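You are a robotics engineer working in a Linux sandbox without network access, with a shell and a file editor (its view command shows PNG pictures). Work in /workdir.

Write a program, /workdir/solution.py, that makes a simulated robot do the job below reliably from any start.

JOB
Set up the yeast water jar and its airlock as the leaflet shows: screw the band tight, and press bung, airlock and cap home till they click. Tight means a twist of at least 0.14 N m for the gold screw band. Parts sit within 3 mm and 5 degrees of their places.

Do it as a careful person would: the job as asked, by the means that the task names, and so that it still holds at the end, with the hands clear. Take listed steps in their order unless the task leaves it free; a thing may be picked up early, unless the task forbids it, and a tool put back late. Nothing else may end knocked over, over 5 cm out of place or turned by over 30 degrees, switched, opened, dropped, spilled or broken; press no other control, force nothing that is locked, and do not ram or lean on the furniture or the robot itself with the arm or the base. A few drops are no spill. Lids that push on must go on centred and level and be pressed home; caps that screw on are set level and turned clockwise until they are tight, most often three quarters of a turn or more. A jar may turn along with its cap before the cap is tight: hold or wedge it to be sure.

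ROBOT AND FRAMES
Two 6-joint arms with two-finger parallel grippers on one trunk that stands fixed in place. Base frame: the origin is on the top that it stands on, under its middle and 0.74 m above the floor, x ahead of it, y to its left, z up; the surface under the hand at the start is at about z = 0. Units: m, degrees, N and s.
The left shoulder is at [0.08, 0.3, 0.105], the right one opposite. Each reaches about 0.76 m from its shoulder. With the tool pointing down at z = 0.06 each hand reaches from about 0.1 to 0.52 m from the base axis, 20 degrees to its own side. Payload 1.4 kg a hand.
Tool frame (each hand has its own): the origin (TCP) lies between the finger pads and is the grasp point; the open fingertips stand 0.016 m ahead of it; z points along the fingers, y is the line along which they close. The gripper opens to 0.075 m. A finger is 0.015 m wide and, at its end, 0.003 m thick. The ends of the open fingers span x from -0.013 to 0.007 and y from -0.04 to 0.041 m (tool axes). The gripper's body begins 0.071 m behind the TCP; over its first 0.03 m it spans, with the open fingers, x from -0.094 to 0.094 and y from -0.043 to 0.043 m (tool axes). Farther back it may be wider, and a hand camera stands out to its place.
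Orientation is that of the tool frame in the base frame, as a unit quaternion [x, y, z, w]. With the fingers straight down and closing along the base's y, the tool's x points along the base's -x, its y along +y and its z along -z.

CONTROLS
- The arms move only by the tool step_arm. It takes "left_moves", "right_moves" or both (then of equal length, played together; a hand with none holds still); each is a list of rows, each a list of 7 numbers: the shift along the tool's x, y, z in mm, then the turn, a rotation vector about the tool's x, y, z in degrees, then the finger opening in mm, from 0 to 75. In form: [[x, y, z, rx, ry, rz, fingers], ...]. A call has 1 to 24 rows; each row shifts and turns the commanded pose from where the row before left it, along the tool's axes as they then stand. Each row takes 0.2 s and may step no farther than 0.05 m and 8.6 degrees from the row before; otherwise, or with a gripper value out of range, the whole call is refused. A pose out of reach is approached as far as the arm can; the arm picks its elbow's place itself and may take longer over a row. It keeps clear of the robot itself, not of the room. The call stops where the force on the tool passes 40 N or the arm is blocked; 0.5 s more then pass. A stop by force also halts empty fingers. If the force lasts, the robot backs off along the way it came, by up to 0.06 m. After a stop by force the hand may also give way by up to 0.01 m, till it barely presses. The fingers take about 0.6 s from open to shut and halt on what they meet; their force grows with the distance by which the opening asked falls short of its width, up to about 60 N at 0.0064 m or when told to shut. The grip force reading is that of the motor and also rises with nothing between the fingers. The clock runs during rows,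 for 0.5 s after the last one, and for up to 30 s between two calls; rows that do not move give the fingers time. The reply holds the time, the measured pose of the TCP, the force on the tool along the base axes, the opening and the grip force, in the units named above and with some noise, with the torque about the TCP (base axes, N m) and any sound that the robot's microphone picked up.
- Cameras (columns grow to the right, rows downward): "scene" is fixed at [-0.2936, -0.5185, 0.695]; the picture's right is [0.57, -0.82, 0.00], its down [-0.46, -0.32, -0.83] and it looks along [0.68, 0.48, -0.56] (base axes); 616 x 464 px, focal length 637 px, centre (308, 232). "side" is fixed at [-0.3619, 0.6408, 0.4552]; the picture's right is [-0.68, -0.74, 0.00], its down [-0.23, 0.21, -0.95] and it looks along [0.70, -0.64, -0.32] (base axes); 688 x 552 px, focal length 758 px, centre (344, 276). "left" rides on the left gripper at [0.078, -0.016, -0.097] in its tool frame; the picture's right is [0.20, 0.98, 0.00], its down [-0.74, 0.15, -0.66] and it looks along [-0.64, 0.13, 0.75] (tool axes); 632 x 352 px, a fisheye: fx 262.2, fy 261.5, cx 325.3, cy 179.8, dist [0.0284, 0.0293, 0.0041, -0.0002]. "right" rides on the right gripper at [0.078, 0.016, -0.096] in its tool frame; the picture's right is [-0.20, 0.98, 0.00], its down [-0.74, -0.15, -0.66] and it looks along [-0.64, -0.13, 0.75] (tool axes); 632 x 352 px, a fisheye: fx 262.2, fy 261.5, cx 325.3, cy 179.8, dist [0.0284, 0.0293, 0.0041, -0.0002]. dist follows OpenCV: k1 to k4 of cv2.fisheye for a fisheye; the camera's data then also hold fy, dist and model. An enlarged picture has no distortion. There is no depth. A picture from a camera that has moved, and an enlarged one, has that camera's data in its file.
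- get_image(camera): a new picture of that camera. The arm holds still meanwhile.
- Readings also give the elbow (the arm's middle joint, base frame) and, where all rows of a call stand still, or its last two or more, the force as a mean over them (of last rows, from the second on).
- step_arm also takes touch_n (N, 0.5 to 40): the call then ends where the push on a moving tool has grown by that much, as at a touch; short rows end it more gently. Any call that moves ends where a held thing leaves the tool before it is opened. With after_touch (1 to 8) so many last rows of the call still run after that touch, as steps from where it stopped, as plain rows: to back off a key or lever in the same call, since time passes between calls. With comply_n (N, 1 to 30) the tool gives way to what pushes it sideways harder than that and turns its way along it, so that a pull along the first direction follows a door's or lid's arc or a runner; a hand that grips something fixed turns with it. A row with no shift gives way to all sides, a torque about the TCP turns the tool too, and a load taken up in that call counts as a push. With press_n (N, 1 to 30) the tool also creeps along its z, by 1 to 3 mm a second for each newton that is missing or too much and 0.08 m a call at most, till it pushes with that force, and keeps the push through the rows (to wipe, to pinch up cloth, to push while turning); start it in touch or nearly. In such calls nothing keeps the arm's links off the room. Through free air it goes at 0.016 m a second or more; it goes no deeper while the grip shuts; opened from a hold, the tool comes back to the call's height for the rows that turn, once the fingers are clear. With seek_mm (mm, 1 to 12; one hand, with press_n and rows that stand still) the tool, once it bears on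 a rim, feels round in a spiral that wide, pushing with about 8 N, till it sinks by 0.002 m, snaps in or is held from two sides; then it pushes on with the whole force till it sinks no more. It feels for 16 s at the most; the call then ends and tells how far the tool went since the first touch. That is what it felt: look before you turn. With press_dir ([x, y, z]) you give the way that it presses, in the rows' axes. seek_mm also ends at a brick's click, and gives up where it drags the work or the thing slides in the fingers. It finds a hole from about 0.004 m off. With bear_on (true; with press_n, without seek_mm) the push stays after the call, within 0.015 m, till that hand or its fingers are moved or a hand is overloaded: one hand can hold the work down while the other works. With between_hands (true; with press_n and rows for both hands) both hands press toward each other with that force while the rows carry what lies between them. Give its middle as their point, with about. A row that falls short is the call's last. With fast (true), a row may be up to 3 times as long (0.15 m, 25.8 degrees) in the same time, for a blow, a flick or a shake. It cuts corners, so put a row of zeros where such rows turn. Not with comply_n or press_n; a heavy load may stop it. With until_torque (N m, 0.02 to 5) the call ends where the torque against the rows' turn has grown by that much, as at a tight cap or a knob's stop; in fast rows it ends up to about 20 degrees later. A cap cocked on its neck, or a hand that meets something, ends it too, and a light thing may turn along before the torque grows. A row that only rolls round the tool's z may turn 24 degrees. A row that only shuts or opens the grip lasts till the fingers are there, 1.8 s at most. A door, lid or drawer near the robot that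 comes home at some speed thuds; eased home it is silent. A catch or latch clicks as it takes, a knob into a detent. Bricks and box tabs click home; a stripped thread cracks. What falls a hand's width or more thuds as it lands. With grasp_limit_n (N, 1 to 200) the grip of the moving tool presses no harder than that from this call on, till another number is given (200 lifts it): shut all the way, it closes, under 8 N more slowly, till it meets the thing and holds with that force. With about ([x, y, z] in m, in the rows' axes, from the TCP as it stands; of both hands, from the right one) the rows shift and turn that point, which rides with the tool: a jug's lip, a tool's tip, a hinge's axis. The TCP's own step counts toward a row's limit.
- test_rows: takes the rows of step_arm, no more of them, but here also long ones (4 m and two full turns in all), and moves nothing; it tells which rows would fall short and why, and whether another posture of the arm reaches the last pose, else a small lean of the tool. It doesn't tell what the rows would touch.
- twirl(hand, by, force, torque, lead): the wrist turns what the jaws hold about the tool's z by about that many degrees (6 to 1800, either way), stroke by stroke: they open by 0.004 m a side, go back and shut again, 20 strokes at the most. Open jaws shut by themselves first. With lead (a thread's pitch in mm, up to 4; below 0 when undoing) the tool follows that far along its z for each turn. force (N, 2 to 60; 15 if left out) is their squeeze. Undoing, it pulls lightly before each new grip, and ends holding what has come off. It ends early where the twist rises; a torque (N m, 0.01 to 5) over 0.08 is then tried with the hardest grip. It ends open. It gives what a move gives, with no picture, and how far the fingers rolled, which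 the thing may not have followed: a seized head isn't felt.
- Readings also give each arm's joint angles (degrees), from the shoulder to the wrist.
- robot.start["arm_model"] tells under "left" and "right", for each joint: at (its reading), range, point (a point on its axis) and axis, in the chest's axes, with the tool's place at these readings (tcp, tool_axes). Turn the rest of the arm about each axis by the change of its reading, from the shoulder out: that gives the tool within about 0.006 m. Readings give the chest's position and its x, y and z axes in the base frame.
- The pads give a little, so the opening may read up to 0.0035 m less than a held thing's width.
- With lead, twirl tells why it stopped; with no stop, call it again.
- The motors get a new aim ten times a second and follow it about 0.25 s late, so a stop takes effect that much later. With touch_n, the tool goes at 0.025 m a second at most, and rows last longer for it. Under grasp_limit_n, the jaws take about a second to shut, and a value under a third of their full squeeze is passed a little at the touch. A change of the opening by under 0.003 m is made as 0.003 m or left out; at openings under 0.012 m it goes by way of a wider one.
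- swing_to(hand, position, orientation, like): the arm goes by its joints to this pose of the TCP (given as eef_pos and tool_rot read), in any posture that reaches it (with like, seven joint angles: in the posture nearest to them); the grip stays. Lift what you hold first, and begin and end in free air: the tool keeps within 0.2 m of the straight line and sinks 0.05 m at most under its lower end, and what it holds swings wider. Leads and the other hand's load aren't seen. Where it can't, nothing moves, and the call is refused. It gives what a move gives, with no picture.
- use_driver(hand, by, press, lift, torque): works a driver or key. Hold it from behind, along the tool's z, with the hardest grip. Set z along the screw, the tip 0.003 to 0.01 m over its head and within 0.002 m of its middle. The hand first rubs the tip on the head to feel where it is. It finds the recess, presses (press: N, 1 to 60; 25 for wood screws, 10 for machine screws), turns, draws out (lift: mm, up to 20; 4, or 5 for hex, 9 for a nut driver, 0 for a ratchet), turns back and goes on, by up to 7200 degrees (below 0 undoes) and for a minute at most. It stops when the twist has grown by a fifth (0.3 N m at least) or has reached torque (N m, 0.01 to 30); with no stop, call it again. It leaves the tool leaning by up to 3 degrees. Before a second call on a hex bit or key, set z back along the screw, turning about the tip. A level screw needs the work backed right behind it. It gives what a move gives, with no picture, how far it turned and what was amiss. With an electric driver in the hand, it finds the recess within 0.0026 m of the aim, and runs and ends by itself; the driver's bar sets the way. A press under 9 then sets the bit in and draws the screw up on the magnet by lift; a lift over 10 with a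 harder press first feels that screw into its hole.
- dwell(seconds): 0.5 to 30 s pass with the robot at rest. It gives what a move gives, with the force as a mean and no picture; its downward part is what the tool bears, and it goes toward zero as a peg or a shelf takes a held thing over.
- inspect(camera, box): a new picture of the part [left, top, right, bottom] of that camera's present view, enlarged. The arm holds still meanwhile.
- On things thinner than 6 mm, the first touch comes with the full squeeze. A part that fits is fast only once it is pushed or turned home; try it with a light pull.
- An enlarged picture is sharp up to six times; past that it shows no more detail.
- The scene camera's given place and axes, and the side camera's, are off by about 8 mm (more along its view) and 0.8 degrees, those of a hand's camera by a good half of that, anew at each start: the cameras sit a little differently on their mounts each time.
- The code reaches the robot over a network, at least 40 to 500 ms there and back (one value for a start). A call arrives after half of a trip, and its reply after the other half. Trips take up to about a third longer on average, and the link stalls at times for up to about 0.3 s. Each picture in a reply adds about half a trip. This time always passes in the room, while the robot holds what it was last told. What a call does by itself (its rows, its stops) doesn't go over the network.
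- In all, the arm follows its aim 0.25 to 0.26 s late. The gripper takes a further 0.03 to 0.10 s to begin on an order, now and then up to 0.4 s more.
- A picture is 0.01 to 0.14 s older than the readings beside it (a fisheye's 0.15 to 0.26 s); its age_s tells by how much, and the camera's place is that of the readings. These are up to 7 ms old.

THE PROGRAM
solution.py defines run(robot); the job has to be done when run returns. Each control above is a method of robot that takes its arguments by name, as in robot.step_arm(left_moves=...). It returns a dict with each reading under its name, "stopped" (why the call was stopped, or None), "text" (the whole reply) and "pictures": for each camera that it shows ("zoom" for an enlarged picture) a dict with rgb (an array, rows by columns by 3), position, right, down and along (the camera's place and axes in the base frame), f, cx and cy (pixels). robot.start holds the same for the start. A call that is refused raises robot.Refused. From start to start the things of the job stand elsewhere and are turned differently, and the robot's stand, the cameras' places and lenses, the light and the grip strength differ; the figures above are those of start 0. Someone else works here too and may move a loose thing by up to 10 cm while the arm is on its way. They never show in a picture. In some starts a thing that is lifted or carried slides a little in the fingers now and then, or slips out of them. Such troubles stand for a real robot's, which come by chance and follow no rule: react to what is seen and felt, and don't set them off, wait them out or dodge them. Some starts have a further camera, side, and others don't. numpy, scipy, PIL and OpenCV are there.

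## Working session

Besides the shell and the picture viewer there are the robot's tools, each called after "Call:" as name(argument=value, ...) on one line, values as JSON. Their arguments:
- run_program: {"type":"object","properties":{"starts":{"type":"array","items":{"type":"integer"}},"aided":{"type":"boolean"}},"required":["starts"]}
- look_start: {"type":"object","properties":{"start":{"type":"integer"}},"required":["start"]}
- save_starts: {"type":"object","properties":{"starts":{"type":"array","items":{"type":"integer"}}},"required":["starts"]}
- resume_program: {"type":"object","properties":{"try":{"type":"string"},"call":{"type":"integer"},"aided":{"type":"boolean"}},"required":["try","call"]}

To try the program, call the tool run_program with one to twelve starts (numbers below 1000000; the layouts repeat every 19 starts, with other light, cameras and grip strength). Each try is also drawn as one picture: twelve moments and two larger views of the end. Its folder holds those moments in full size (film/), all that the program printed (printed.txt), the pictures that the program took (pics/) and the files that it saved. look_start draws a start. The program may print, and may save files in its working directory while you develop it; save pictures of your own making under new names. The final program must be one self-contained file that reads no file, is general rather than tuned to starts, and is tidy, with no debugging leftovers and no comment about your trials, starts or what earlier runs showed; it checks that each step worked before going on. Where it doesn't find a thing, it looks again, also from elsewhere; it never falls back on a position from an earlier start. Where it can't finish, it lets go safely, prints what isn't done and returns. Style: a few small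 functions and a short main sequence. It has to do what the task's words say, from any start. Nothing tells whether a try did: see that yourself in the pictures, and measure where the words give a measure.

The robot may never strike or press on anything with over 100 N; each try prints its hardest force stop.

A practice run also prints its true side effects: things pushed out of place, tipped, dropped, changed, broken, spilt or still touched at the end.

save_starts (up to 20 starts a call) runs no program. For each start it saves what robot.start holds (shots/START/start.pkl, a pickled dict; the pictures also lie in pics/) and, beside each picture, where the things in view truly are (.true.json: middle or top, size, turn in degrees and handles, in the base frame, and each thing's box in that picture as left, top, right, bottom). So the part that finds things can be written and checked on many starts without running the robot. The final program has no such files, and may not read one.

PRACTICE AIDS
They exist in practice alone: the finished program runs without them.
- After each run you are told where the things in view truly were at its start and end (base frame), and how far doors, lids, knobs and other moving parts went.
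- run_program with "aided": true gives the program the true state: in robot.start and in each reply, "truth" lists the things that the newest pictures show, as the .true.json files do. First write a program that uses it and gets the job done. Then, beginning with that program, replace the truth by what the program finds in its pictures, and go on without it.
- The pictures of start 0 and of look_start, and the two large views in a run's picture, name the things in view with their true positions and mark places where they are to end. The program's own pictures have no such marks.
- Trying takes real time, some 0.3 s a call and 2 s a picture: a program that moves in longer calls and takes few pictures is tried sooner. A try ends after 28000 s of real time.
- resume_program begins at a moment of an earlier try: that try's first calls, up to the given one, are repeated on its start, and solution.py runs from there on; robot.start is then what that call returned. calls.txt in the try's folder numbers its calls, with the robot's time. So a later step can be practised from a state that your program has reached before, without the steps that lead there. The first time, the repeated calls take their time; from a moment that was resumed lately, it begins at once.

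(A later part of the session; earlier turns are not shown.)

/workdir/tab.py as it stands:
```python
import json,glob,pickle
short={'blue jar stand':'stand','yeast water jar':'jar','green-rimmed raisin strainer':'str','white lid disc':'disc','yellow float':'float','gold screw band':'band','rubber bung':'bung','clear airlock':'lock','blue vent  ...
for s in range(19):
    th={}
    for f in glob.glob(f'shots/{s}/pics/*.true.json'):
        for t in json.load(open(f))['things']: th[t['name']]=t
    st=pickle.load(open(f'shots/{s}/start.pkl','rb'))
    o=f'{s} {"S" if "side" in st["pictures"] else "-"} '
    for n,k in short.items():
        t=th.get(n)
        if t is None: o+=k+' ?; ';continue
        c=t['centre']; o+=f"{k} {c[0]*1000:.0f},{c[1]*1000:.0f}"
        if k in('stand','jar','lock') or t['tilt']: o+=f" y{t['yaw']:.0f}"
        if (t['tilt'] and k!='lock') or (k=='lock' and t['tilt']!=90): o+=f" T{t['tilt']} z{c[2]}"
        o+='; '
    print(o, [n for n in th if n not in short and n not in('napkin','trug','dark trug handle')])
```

```bash
cd /workdir; ls; ls dev pics runs; cat dev/kin0.py
```

```text
dev
pics
runs
shots
solution.py
start0
tab.py
dev:
__pycache__
c1.py
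c2.py
c3.py
c4.py
c5.py
c6.py
cal22.pkl
cal3.pkl
cal41.pkl
dims.py
kin0.py
mont.py
shapes0.py
t1.py
vis0.py

pics:
l.png
m.png
m0.png
m12.png
m18.png
m6.png
v0.png
v18.png
v9.png
w.png
w0.png
w12.png

runs:
002_start1
003_start0
004_start0
005_start0
006_start22
006_start3
006_start41
007_start3
008_start3
import numpy as np, pickle
from scipy.spatial.transform import Rotation as Rot
J=[0,1,3,4,5,6]
def pose(R,p):
    T=np.eye(4);T[:3,:3]=R;T[:3,3]=p;return T
def rv(v): return Rot.from_rotvec(v).as_matrix()
def down(yaw=0,tilt=0,roll=0):
    """tool z down, tilted outward by tilt toward azimuth yaw"""
    return Rot.from_euler('ZYZ',[yaw,180-tilt,roll],degrees=True).as_matrix()
class Arm:
    def __init__(s,robot,side):
        s.robot,s.side=robot,side
        st=robot.start; m=st['arm_model'][side]; c=np.array([0,0,0.105])
        s.at=np.radians(m['at'])[J]; s.rng=np.radians(m['range'])[J]
        s.pt=np.array(m['point'])[J]+c; s.ax=np.array(m['axis'])[J]; s.ax/=np.linalg.norm(s.ax,axis=1)[:,None]
        s.T0=pose(Rot.from_matrix(np.array(m['tool_axes']).T).as_matrix(),np.array(m['tcp'])+c)
        s.read(st); s.cmd=s.T.copy(); s.open=75; s.log=[]
    def read(s,r):
        s.r=r
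        s.T=pose(Rot.from_quat(r[s.side+'_tool_rot']).as_matrix(),r[s.side+'_eef_pos'])
        s.q=np.radians(r[s.side+'_joint angles'])[J]
        s.F=np.array(r[s.side+'_contact_force']); s.gap=r[s.side+'_finger_gap']
    def fk(s,q,jac=False):
        T=np.eye(4);A=[];P=[]
        for a,p,d in zip(s.ax,s.pt,q-s.at):
            A.append(T[:3,:3]@a);P.append(T[:3,:3]@p+T[:3,3])
            R=rv(a*d);T=T@pose(R,p-R@p)
        T=T@s.T0
        if not jac: return T
        A=np.array(A);return T,np.vstack([np.cross(A,T[:3,3]-np.array(P)).T,A.T])
    def ik(s,T,q=None):
        q=(s.q if q is None else q).copy()
        for i in range(60):
            F,Jm=s.fk(q,True)
            e=np.r_[T[:3,3]-F[:3,3],Rot.from_matrix(T[:3,:3]@F[:3,:3].T).as_rotvec()]
            if np.abs(e).max()<1e-6: return q
            d=np.linalg.solve(Jm.T@Jm+1e-6*np.eye(6),Jm.T@e); q+=d*min(1,0.3/np.abs(d).max())
        return None
    def margin(s,q): return -99 if q is None else np.degrees(np.minimum(q-s.rng[:,0],s.rng[:,1]-q).min())
    def rows(s,Ts,opening=None):
        out=[];C=s.cmd
        for T in Ts:
            D=np.linalg.inv(C)@T
            out.append([*(D[:3,3]*1000),*Rot.from_matrix(D[:3,:3]).as_rotvec(degrees=True),s.open if opening is None else opening]);C=T
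        return [[float(x) for x in r] for r in out]
    def send(s,Ts,opening=None,**k):
        for i in range(0,len(Ts),24):
            r=s.robot.step_arm(**{s.side+'_moves':s.rows(Ts[i:i+24],opening)},**k)
            s.cmd=Ts[i:i+24][-1].copy(); s.read(r)
            s.log.append((s.cmd.copy(),r))
            if opening is not None: s.open=opening
            if r['stopped']: print('STOP',r['stopped']);break
        return r
    def line(s,T,step=0.03,ang=8):
        w=Rot.from_matrix(T[:3,:3]@s.cmd[:3,:3].T).as_rotvec();d=T[:3,3]-s.cmd[:3,3]
        n=max(1,int(np.ceil(max(np.linalg.norm(d)/step,np.degrees(np.linalg.norm(w))/ang))))
        return [pose(rv(w*i/n)@s.cmd[:3,:3],s.cmd[:3,3]+d*i/n) for i in range(1,n+1)]
    def go(s,T,step=0.03,ang=8,**k): return s.send(s.line(T,step,ang),**k)
    def goq(s,q,**k):
        q0=s.ik(s.cmd);n=1
        while True:
            Ts=[s.fk(q0+(q-q0)*i/n) for i in range(1,n+1)];R=np.array(s.rows(Ts))
            if np.linalg.norm(R[:,:3],axis=1).max()<40 and np.linalg.norm(R[:,3:6],axis=1).max()<8.3: break
            n+=1
        return s.send(Ts,**k)
def project(c,P):
    P=np.asarray(P,float)-c['position'];x,y,z=P@c['right'],P@c['down'],P@c['along']
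    if c.get('model')=='fisheye':
        r=np.hypot(x,y);t=np.arctan2(r,z);k=c['dist'];t2=t*t
        g=t*(1+t2*(k[0]+t2*(k[1]+t2*(k[2]+t2*k[3]))))/np.maximum(r,1e-12)
        return np.stack([c['cx']+c['f']*x*g,c['cy']+c['fy']*y*g],-1)
    return np.stack([c['cx']+c['f']*x/z,c['cy']+c['f']*y/z],-1)
def camT(c): return pose(np.array([c['right'],c['down'],c['along']]).T,c['position'])
def handcam(a):
    c=a.robot.start['pictures'][a.side]
    T=pose(Rot.from_quat(a.robot.start[a.side+'_tool_rot']).as_matrix(),a.robot.start[a.side+'_eef_pos'])
    return np.linalg.inv(T)@camT(c)
def cam_now(a):
    c=dict(a.robot.start['pictures'][a.side]);T=a.T@handcam(a)
    c.update(position=T[:3,3],right=T[:3,0],down=T[:3,1],along=T[:3,2]);return c
def view_pose(a,P,elev,dist,daz=0,up=18):
    X=handcam(a);ray=X[:3,:3]@np.array([0,-np.sin(np.radians(up)),np.cos(np.radians(up))])
    az=np.degrees(np.arctan2(P[1]-a.pt[0][1],P[0]-a.pt[0][0]))+daz
    R=down(az,90-elev-np.degrees(np.arctan2(-ray[0],ray[2])))
    return pose(R,np.array(P)-R@(X[:3,3]+ray*dist))
def zoom(robot,name,c,P,size):
    u=project(c,P);d=np.linalg.norm(np.array(P)-c['position']);h=c['f']*size/d/2
    H,W=c['rgb'].shape[:2]
    b=[max(0,u[0]-h),max(0,u[1]-h),min(W,u[0]+h),min(H,u[1]+h)]
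    return robot.inspect(camera=name,box=[int(round(x)) for x in b])
```

```bash
cd /workdir; cat dev/vis0.py; cat dev/shapes0.py; cat dev/mont.py; python3 tab.py
```

```text
import numpy as np, cv2
from scipy.spatial.transform import Rotation as Rot
from scipy.optimize import least_squares
from scipy.ndimage import map_coordinates
from kin0 import pose, rv, project, camT
def tf(T,P): return P@T[:3,:3].T+T[:3,3]
def delta(x): return pose(rv(x[3:6]),x[:3])
def withT(c,T):
    c=dict(c);c.update(position=T[:3,3],right=T[:3,0],down=T[:3,1],along=T[:3,2]);return c
class Solid:
    """closed profile of (r, z, core) in mm: a core square (half size cx,cy) grown by r"""
    def __init__(s,prof,clear=False,skip=(),core=None):
        p=np.array([list(v)+[0]*(3-len(v)) for v in prof],float)/1000
        s.p=p;s.clear=clear;s.skip=skip;s.asp=np.array(core if core else [1,1.])
    def inside(s,P):
        ins=np.zeros(P.shape[:-1],bool);z=P[...,2];a=np.abs(P[...,:2])
        for (r0,z0,c0),(r1,z1,c1) in zip(s.p,np.roll(s.p,-1,0)):
            if z0==z1: continue
            t=(z-z0)/(z1-z0);m=(t>=0)&(t<1)
            d=a-((c0+t*(c1-c0))[...,None])*s.asp
            dist=np.linalg.norm(np.maximum(d,0),axis=-1)+np.minimum(d.max(-1),0)
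            ins^=m&(dist<r0+t*(r1-r0)-1e-4)
        return ins
    def samples(s,eye,step):
        """rows: vertex a, vertex b, t, angle, corner sx, sy, kind (0 arc, 1 side, 2 generator)"""
        out=[];n=len(s.p)
        for i,(r,z,c) in enumerate(s.p):
            if r+c>0 and i not in s.skip:
                k=int(2*np.pi*r/step/4+.5)*4
                for a in (np.arange(k)+.5)*2*np.pi/max(k,1): out.append((i,i,0,a,np.sign(np.cos(a)),np.sign(np.sin(a)),0))
                for a,ax in ((0,1),(np.pi/2,0),(np.pi,1),(1.5*np.pi,0)):
                    k=int(2*c*s.asp[ax]/step)
                    for t in (np.arange(k)+.5)/max(k,1)*2-1:
                        out.append((i,i,0,a,*((np.cos(a),t) if ax else (t,np.sin(a))),1))
            j=(i+1)%n;r1,z1,c1=s.p[j];k=int(abs(z1-z)/step+.3)
            if k==0 or r+c==0 or r1+c1==0: continue
            for sx,sy in ([(1,1),(1,-1),(-1,1),(-1,-1)] if c>0 else [(0,0)]):
                e=eye[:2]-np.array([sx,sy])*c*s.asp
                if r==0: A=[0]
                else:
                    v=(r+(r1-r)*(eye[2]-z)/(z1-z))/np.linalg.norm(e)
                    if abs(v)>=1: continue
                    A=[a for a in np.arctan2(e[1],e[0])+np.array([-1,1])*np.arccos(v) if sx*np.cos(a)>=0 and sy*np.sin(a)>=0]
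                for a in A:
                    for t in (np.arange(k)+.5)/k: out.append((i,j,t,a,sx,sy,2))
        return np.array(out)
    def points(s,S):
        i,j=S[:,0].astype(int),S[:,1].astype(int);t,a=S[:,2:3],S[:,3]
        def at(v): return np.c_[v[:,0]*np.cos(a)+v[:,2]*S[:,4]*s.asp[0],v[:,0]*np.sin(a)+v[:,2]*S[:,5]*s.asp[1],v[:,1]]
        A,B=at(s.p[i]),at(s.p[j]);D=np.where(S[:,6:7]==2,B-A,np.c_[-np.sin(a),np.cos(a),0*a])
        return A+t*(B-A),D/np.linalg.norm(D,axis=1)[:,None]
def visible(P,eye,things):
    d=eye-P;d/=np.linalg.norm(d,axis=1)[:,None]
    t=np.r_[np.arange(.0006,.02,.0008),np.arange(.02,.15,.003)]
    Q=P[:,None]+d[:,None]*t[:,None];ok=np.ones(len(P),bool)
    for sol,T in things:
        if not sol.clear: ok&=~sol.inside(tf(np.linalg.inv(T),Q)).any(1)
    return ok
def edges(c,sol,T,others=(),px=7):
    eye=tf(np.linalg.inv(T),c['position']);step=px*np.linalg.norm(eye)/c['f']
    S=sol.samples(eye,step);P,D=sol.points(S);P=tf(T,P);D=D@T[:3,:3].T
    u=project(c,P);H,W=c['rgb'].shape[:2]
    ok=(u[:,0]>4)&(u[:,0]<W-5)&(u[:,1]>4)&(u[:,1]<H-5)&((P-c['position'])@c['along']>0.01)
    if c.get('model')=='fisheye': ok&=np.hypot(u[:,0]-c['cx'],u[:,1]-c['cy'])<300
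    ok[ok]=visible(P[ok],c['position'],[(sol,T)]+list(others))
    t=project(c,P+1e-4*D)-u;t/=np.linalg.norm(t,axis=1)[:,None]+1e-12
    return S[ok],u[ok],np.c_[-t[:,1],t[:,0]][ok]
GAM=1.0
def profile(c,u,n,L):
    if c.get('gam')!=GAM: c['lg']=cv2.GaussianBlur((c['rgb'].astype(np.float32)/255)**GAM,(0,0),0.8);c['gam']=GAM
    s=np.arange(-L-1,L+1.01,.5);t=np.c_[n[:,1],-n[:,0]]
    acc=0
    for o in (-2,0,2):
        X=(u[:,None]+s[:,None]*n[:,None]+o*t[:,None]-OFF).astype(np.float32)
        acc=acc+cv2.remap(c['lg'],X[...,0],X[...,1],cv2.INTER_LINEAR,borderMode=cv2.BORDER_REPLICATE)/3
    g=(acc[:,2:]-acc[:,:-2])/(acc.mean(1,keepdims=True)**(1/GAM)+0.16)**GAM/GAM;m=g.mean(-1,keepdims=True)
    return s[1:-1],np.sqrt((m[...,0])**2+4*((g-m)**2).sum(-1))
OFF=0.5
def match(c,u,n,L):
    s,g=profile(c,u,n,L)
    pk=np.zeros_like(g);pk[:,1:-1]=np.where((g[:,1:-1]>=g[:,:-2])&(g[:,1:-1]>g[:,2:]),g[:,1:-1],0)
    sc=pk/(pk+0.03)*np.exp(-0.5*(s/(0.6*L))**2);k=np.clip(sc.argmax(1),1,len(s)-2);i=np.arange(len(u))
    a,b,d=g[i,k-1],g[i,k],g[i,k+1]
    off=s[k]+0.25*(a-d)/np.minimum(a-2*b+d,-1e-9)
    w=np.where(pk[i,k]>0.006,(b/(b+0.02))**2,0)
    return np.where(w>0,off,0),w
def fit(build,x0,sig,Ls=(12,8,5,3,2,2),px=7):
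    """build(x) -> list of (camera, [(solid, T)])"""
    x=np.array(x0,float);x0=x.copy();sig=np.array(sig,float)
    for L in Ls:
        obs=[]
        for c,things in build(x):
            for k,(sol,T) in enumerate(things):
                S,u,n=edges(c,sol,T,[t for j,t in enumerate(things) if j!=k],px)
                if len(S): off,w=match(c,u,n,L);obs.append((S,u+n*off[:,None],n,w))
                else: obs.append(None)
        def res(x):
            out=[];it=iter(obs)
            for c,things in build(x):
                for sol,T in things:
                    o=next(it)
                    if o is not None: out.append(((project(c,tf(T,sol.points(o[0])[0]))-o[1])*o[2]).sum(1))
            return np.concatenate(out)
        w0=np.concatenate([o[3] for o in obs if o is not None])
        r=res(x);Jm=np.array([(res(x+np.eye(len(x))[i]*1e-6)-r)/1e-6 for i in range(len(x))]).T
        d=np.zeros(len(x))
        for sc in (L,L/2,L/4,L/4,L/5):
            w=w0/(1+((r+Jm@d)/sc)**2)**2/sc**2
            Hs=Jm.T@(Jm*w[:,None])+np.diag(1/sig**2)
            d=-np.linalg.solve(Hs,Jm.T@(w*r)+(x-x0)/sig**2)
        x+=d
    e=r+Jm@d
    return x,np.sqrt(np.diag(np.linalg.inv(Hs))),((np.abs(e)<0.7)&(w0>0.1)).mean()
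def draw(c,things,scale=1,px=5):
    im=cv2.resize(c['rgb'],None,fx=scale,fy=scale,interpolation=cv2.INTER_CUBIC).copy()
    for k,(sol,T) in enumerate(things):
        S,u,n=edges(c,sol,T,[t for j,t in enumerate(things) if j!=k],px)
        for p in (u*scale).astype(int): im[p[1],p[0]]=(0,255,255)
    return im
def shift_search(c,u,n,R,step=1,blur=1.0):
    lg=np.log(cv2.GaussianBlur(c['rgb'].astype(np.float32),(0,0),blur)+40)
    m=lg.mean(-1,keepdims=True);f=np.dstack([m,2*(lg-m)])
    gx,gy=cv2.Sobel(f,-1,1,0)/8*blur,cv2.Sobel(f,-1,0,1)/8*blur
    xx,yy,xy=(gx*gx).sum(-1),(gy*gy).sum(-1),(gx*gy).sum(-1);e=xx+yy+0.015**2
    A,B=np.pad((xx-yy)/e,R+1),np.pad(2*xy/e,R+1)
    sc=0
    for (x,y),(a,b) in zip(u.astype(int)+1,n):
        sl=np.s_[y:y+2*R+1:step,x:x+2*R+1:step]
        sc=sc+np.maximum((a*a-b*b)*A[sl]+2*a*b*B[sl],0)**2
    j,i=np.unravel_index(sc.argmax(),sc.shape)
    return np.array([i*step-R,j*step-R]),sc.max()/len(u)
def rays(c,u):
    u=np.asarray(u,float);x=(u[...,0]-c['cx'])/c['f'];y=(u[...,1]-c['cy'])/c.get('fy',c['f']);z=np.ones_like(x)
    if c.get('model')=='fisheye':
        d=np.hypot(x,y)+1e-12;t=d.copy();k=c['dist']
        for i in range(12): t2=t*t;t=0.5*t+0.5*d/(1+t2*(k[0]+t2*(k[1]+t2*(k[2]+t2*k[3]))))
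        x,y,z=x/d*np.sin(t),y/d*np.sin(t),np.cos(t)
    v=np.stack([x,y,z],-1)@camT(c)[:3,:3].T
    return v/np.linalg.norm(v,axis=-1,keepdims=True)
def shifted(c,things,R,blur=1.5):
    """camera turned so that the model lies on the picture"""
    E=[edges(c,s,T,px=5) for s,T in things];u=np.vstack([e[1] for e in E]);n=np.vstack([e[2] for e in E])
    d,sc=shift_search(c,u,n,R,1,blur);m=u.mean(0)
    T=camT(c);T[:3,:3]=rv(np.cross(rays(c,m+d),rays(c,m)))@T[:3,:3]
    return withT(c,T)
from vis0 import *
def stand(sock=30.5,depth=30,cr=12,h=63): return Solid([(0,0,0),(cr,0,h-cr),(cr,40,h-cr),(0,40,sock),(0,40-depth,sock),(0,40-depth,0)],skip=(1,))
rest=Solid([(0,0,0),(2,0,33),(2,22,33),(5.5,22,0),(5.5,2,0),(0,2,0)],skip=(1,))
board=Solid([(0,0,0),(1,0,169),(1,12,169),(0,12,0)],core=(1,419/169),skip=(1,))
def at(x,y,z,yaw=0): return pose(rv([0,0,np.radians(yaw)]),[x,y,z])
from PIL import Image, ImageDraw
import numpy as np
def mont(ims,path,cols=3,w=632,h=None,labels=None):
    ims=[Image.fromarray(np.asarray(i).astype(np.uint8)) if not isinstance(i,Image.Image) else i for i in ims]
    if h is None: h=max(int(i.size[1]*w/i.size[0]) for i in ims)
    M=Image.new('RGB',(cols*w,((len(ims)+cols-1)//cols)*h))
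    for j,i in enumerate(ims):
        s=min(w/i.size[0],h/i.size[1]);i=i.convert('RGB').resize((int(i.size[0]*s),int(i.size[1]*s)),Image.LANCZOS)
        if labels: ImageDraw.Draw(i).text((3,3),str(labels[j]),fill=(255,255,0))
        M.paste(i,((j%cols)*w,(j//cols)*h))
    M.save(path)
0 S stand 335,37 y177; jar 444,188 y178; str 225,233; disc 310,330; float 250,-186; band 385,278; bung 212,76; lock 344,-156 y12; cap 344,-229; rest 410,-95; board 370,70; leaf 645,-170;  []
1 S stand 357,101 y108; jar 490,179 y-169; str 225,218; disc 321,251; float 175,42 y-90 T90 z0.012; band 505,300; bung 229,-94; lock 440,-38 y-11; cap 367,-177; rest 410,-95; board 370,70; leaf 650,-155;  []
2 S stand 437,35 y19; jar 467,388 y8; str 302,61; disc 310,330; float 247,-244; band 505,256; bung 285,-46; lock 502,-164 y-75; cap 374,-171; rest 410,-95; board 370,70; leaf 645,-170;  []
3 S stand 300,20 y-90; jar 419,350 y46; str 151,224; disc 260,280; float 158,-29; band 424,53; bung 155,70; lock 451,-173 y-15; cap 316,-306; rest 360,-145; board 320,20; leaf 595,-220;  []
4 S stand 329,2 y-70; jar 324,197 y-163; str 163,202; disc 260,280; float 229,-289; band 382,336; bung 223,-211; lock 411,-268 y69; cap 336,-283; rest 360,-145; board 320,20; leaf 595,-220;  []
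5 S stand 356,41 y162; jar 495,88 y129; str 218,209; disc 310,330; float 171,25 y88 T90 z0.012; band 492,322; bung 284,172; lock 348,-127 y-99; cap 425,-228; rest 410,-95; board 370,70; leaf 648,-171;  []
6 S stand 418,78 y-121; jar 490,239 y24; str 234,172; disc 310,330; float 225,-39; band 445,389; bung 277,0; lock 411,-196 y-15; cap 464,-254; rest 410,-95; board 370,70; leaf 648,-190;  []
7 S stand 364,12 y-177; jar 502,127 y-21; str 252,116; disc 310,230; float 273,-288; band 388,269; bung 218,-321; lock 504,-125 y103; cap 458,-275; rest 410,-195; board 370,-30; leaf 646,-256;  []
8 S stand 382,215 y94; jar 435,346 y74; str 221,157; disc 328,373; float 228,-67; band 424,477; bung 291,-16; lock 463,103 y82; cap 439,-147; rest 410,5; board 370,170; leaf 645,-70;  []
9 S stand 300,120 y-90; jar 421,103 y110; str 165,178; disc 260,380; float 250,-209; band 454,292; bung 192,87; lock 326,-240 y-142; cap 448,-147; rest 360,-45; board 320,120; leaf 595,-120;  []
10 S stand 435,81 y38; jar 435,381 y-116; str 237,194; disc 310,330; float 275,134; band 503,260; bung 248,-174; lock 504,-99 y-45; cap 430,-189; rest 410,-95; board 370,70; leaf 645,-170;  []
11 S stand 376,-76 y0; jar 397,283 y120; str 255,-189; disc 310,230; float 232,-123; band 515,-8; bung 218,-73; lock 461,-306 y37; cap 429,-384; rest 410,-195; board 370,-30; leaf 645,-270;  []
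12 S stand 390,19 y-135; jar 382,254 y-156; str 166,199; disc 260,280; float 184,8; band 358,340; bung 159,-170; lock 441,-221 y-18; cap 306,-283; rest 360,-145; board 320,20; leaf 595,-220;  []
13 S stand 337,36 y88; jar 506,339 y-14; str 257,265; disc 310,330; float 210,-211; band 373,157; bung 277,134; lock 494,7 y-77; cap 370,-240; rest 410,-95; board 370,70; leaf 645,-170;  []
14 S stand 377,-63 y-93; jar 446,82 y-84; str 209,165; disc 310,230; float 261,-310; band 389,311; bung 260,-142; lock 447,-256 y-173; cap 447,-310; rest 410,-195; board 370,-30; leaf 645,-270;  []
15 S stand 342,13 y-166; jar 477,94 y5; str 229,199; disc 328,168; float 202,-15; band 480,324; bung 272,-103; lock 506,-106 y53; cap 401,-350; rest 410,-145; board 370,20; leaf 645,-220;  ['picket fence', 'slotted drying block']
16 S stand 460,67 y-89; jar 401,254 y83; str 280,144; disc 310,330; float 176,-15 y-90 T89 z0.012; band 365,434; bung 216,167; lock 411,-280 y-83; cap 366,-189; rest 410,-95; board 370,70; leaf 645,-170;  []
17 S stand 350,170 y-90; jar 471,470 y-135; str 232,233; disc 327,375; float 224,-85; band 477,191; bung 250,-5; lock 377,69 y10 T44 z0.041; cap 469,-139; rest 410,5; board 370,170; leaf 645,-70;  []
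18 S stand 284,14 y-135; jar 433,50 y-109; str 162,205; disc 260,280; float 129,14 y95 T89 z0.012; band 383,282; bung 221,-114; lock 435,-280 y-117; cap 301,-244; rest 360,-145; board 320,20; leaf 595,-220;  ['small tower storey']
```

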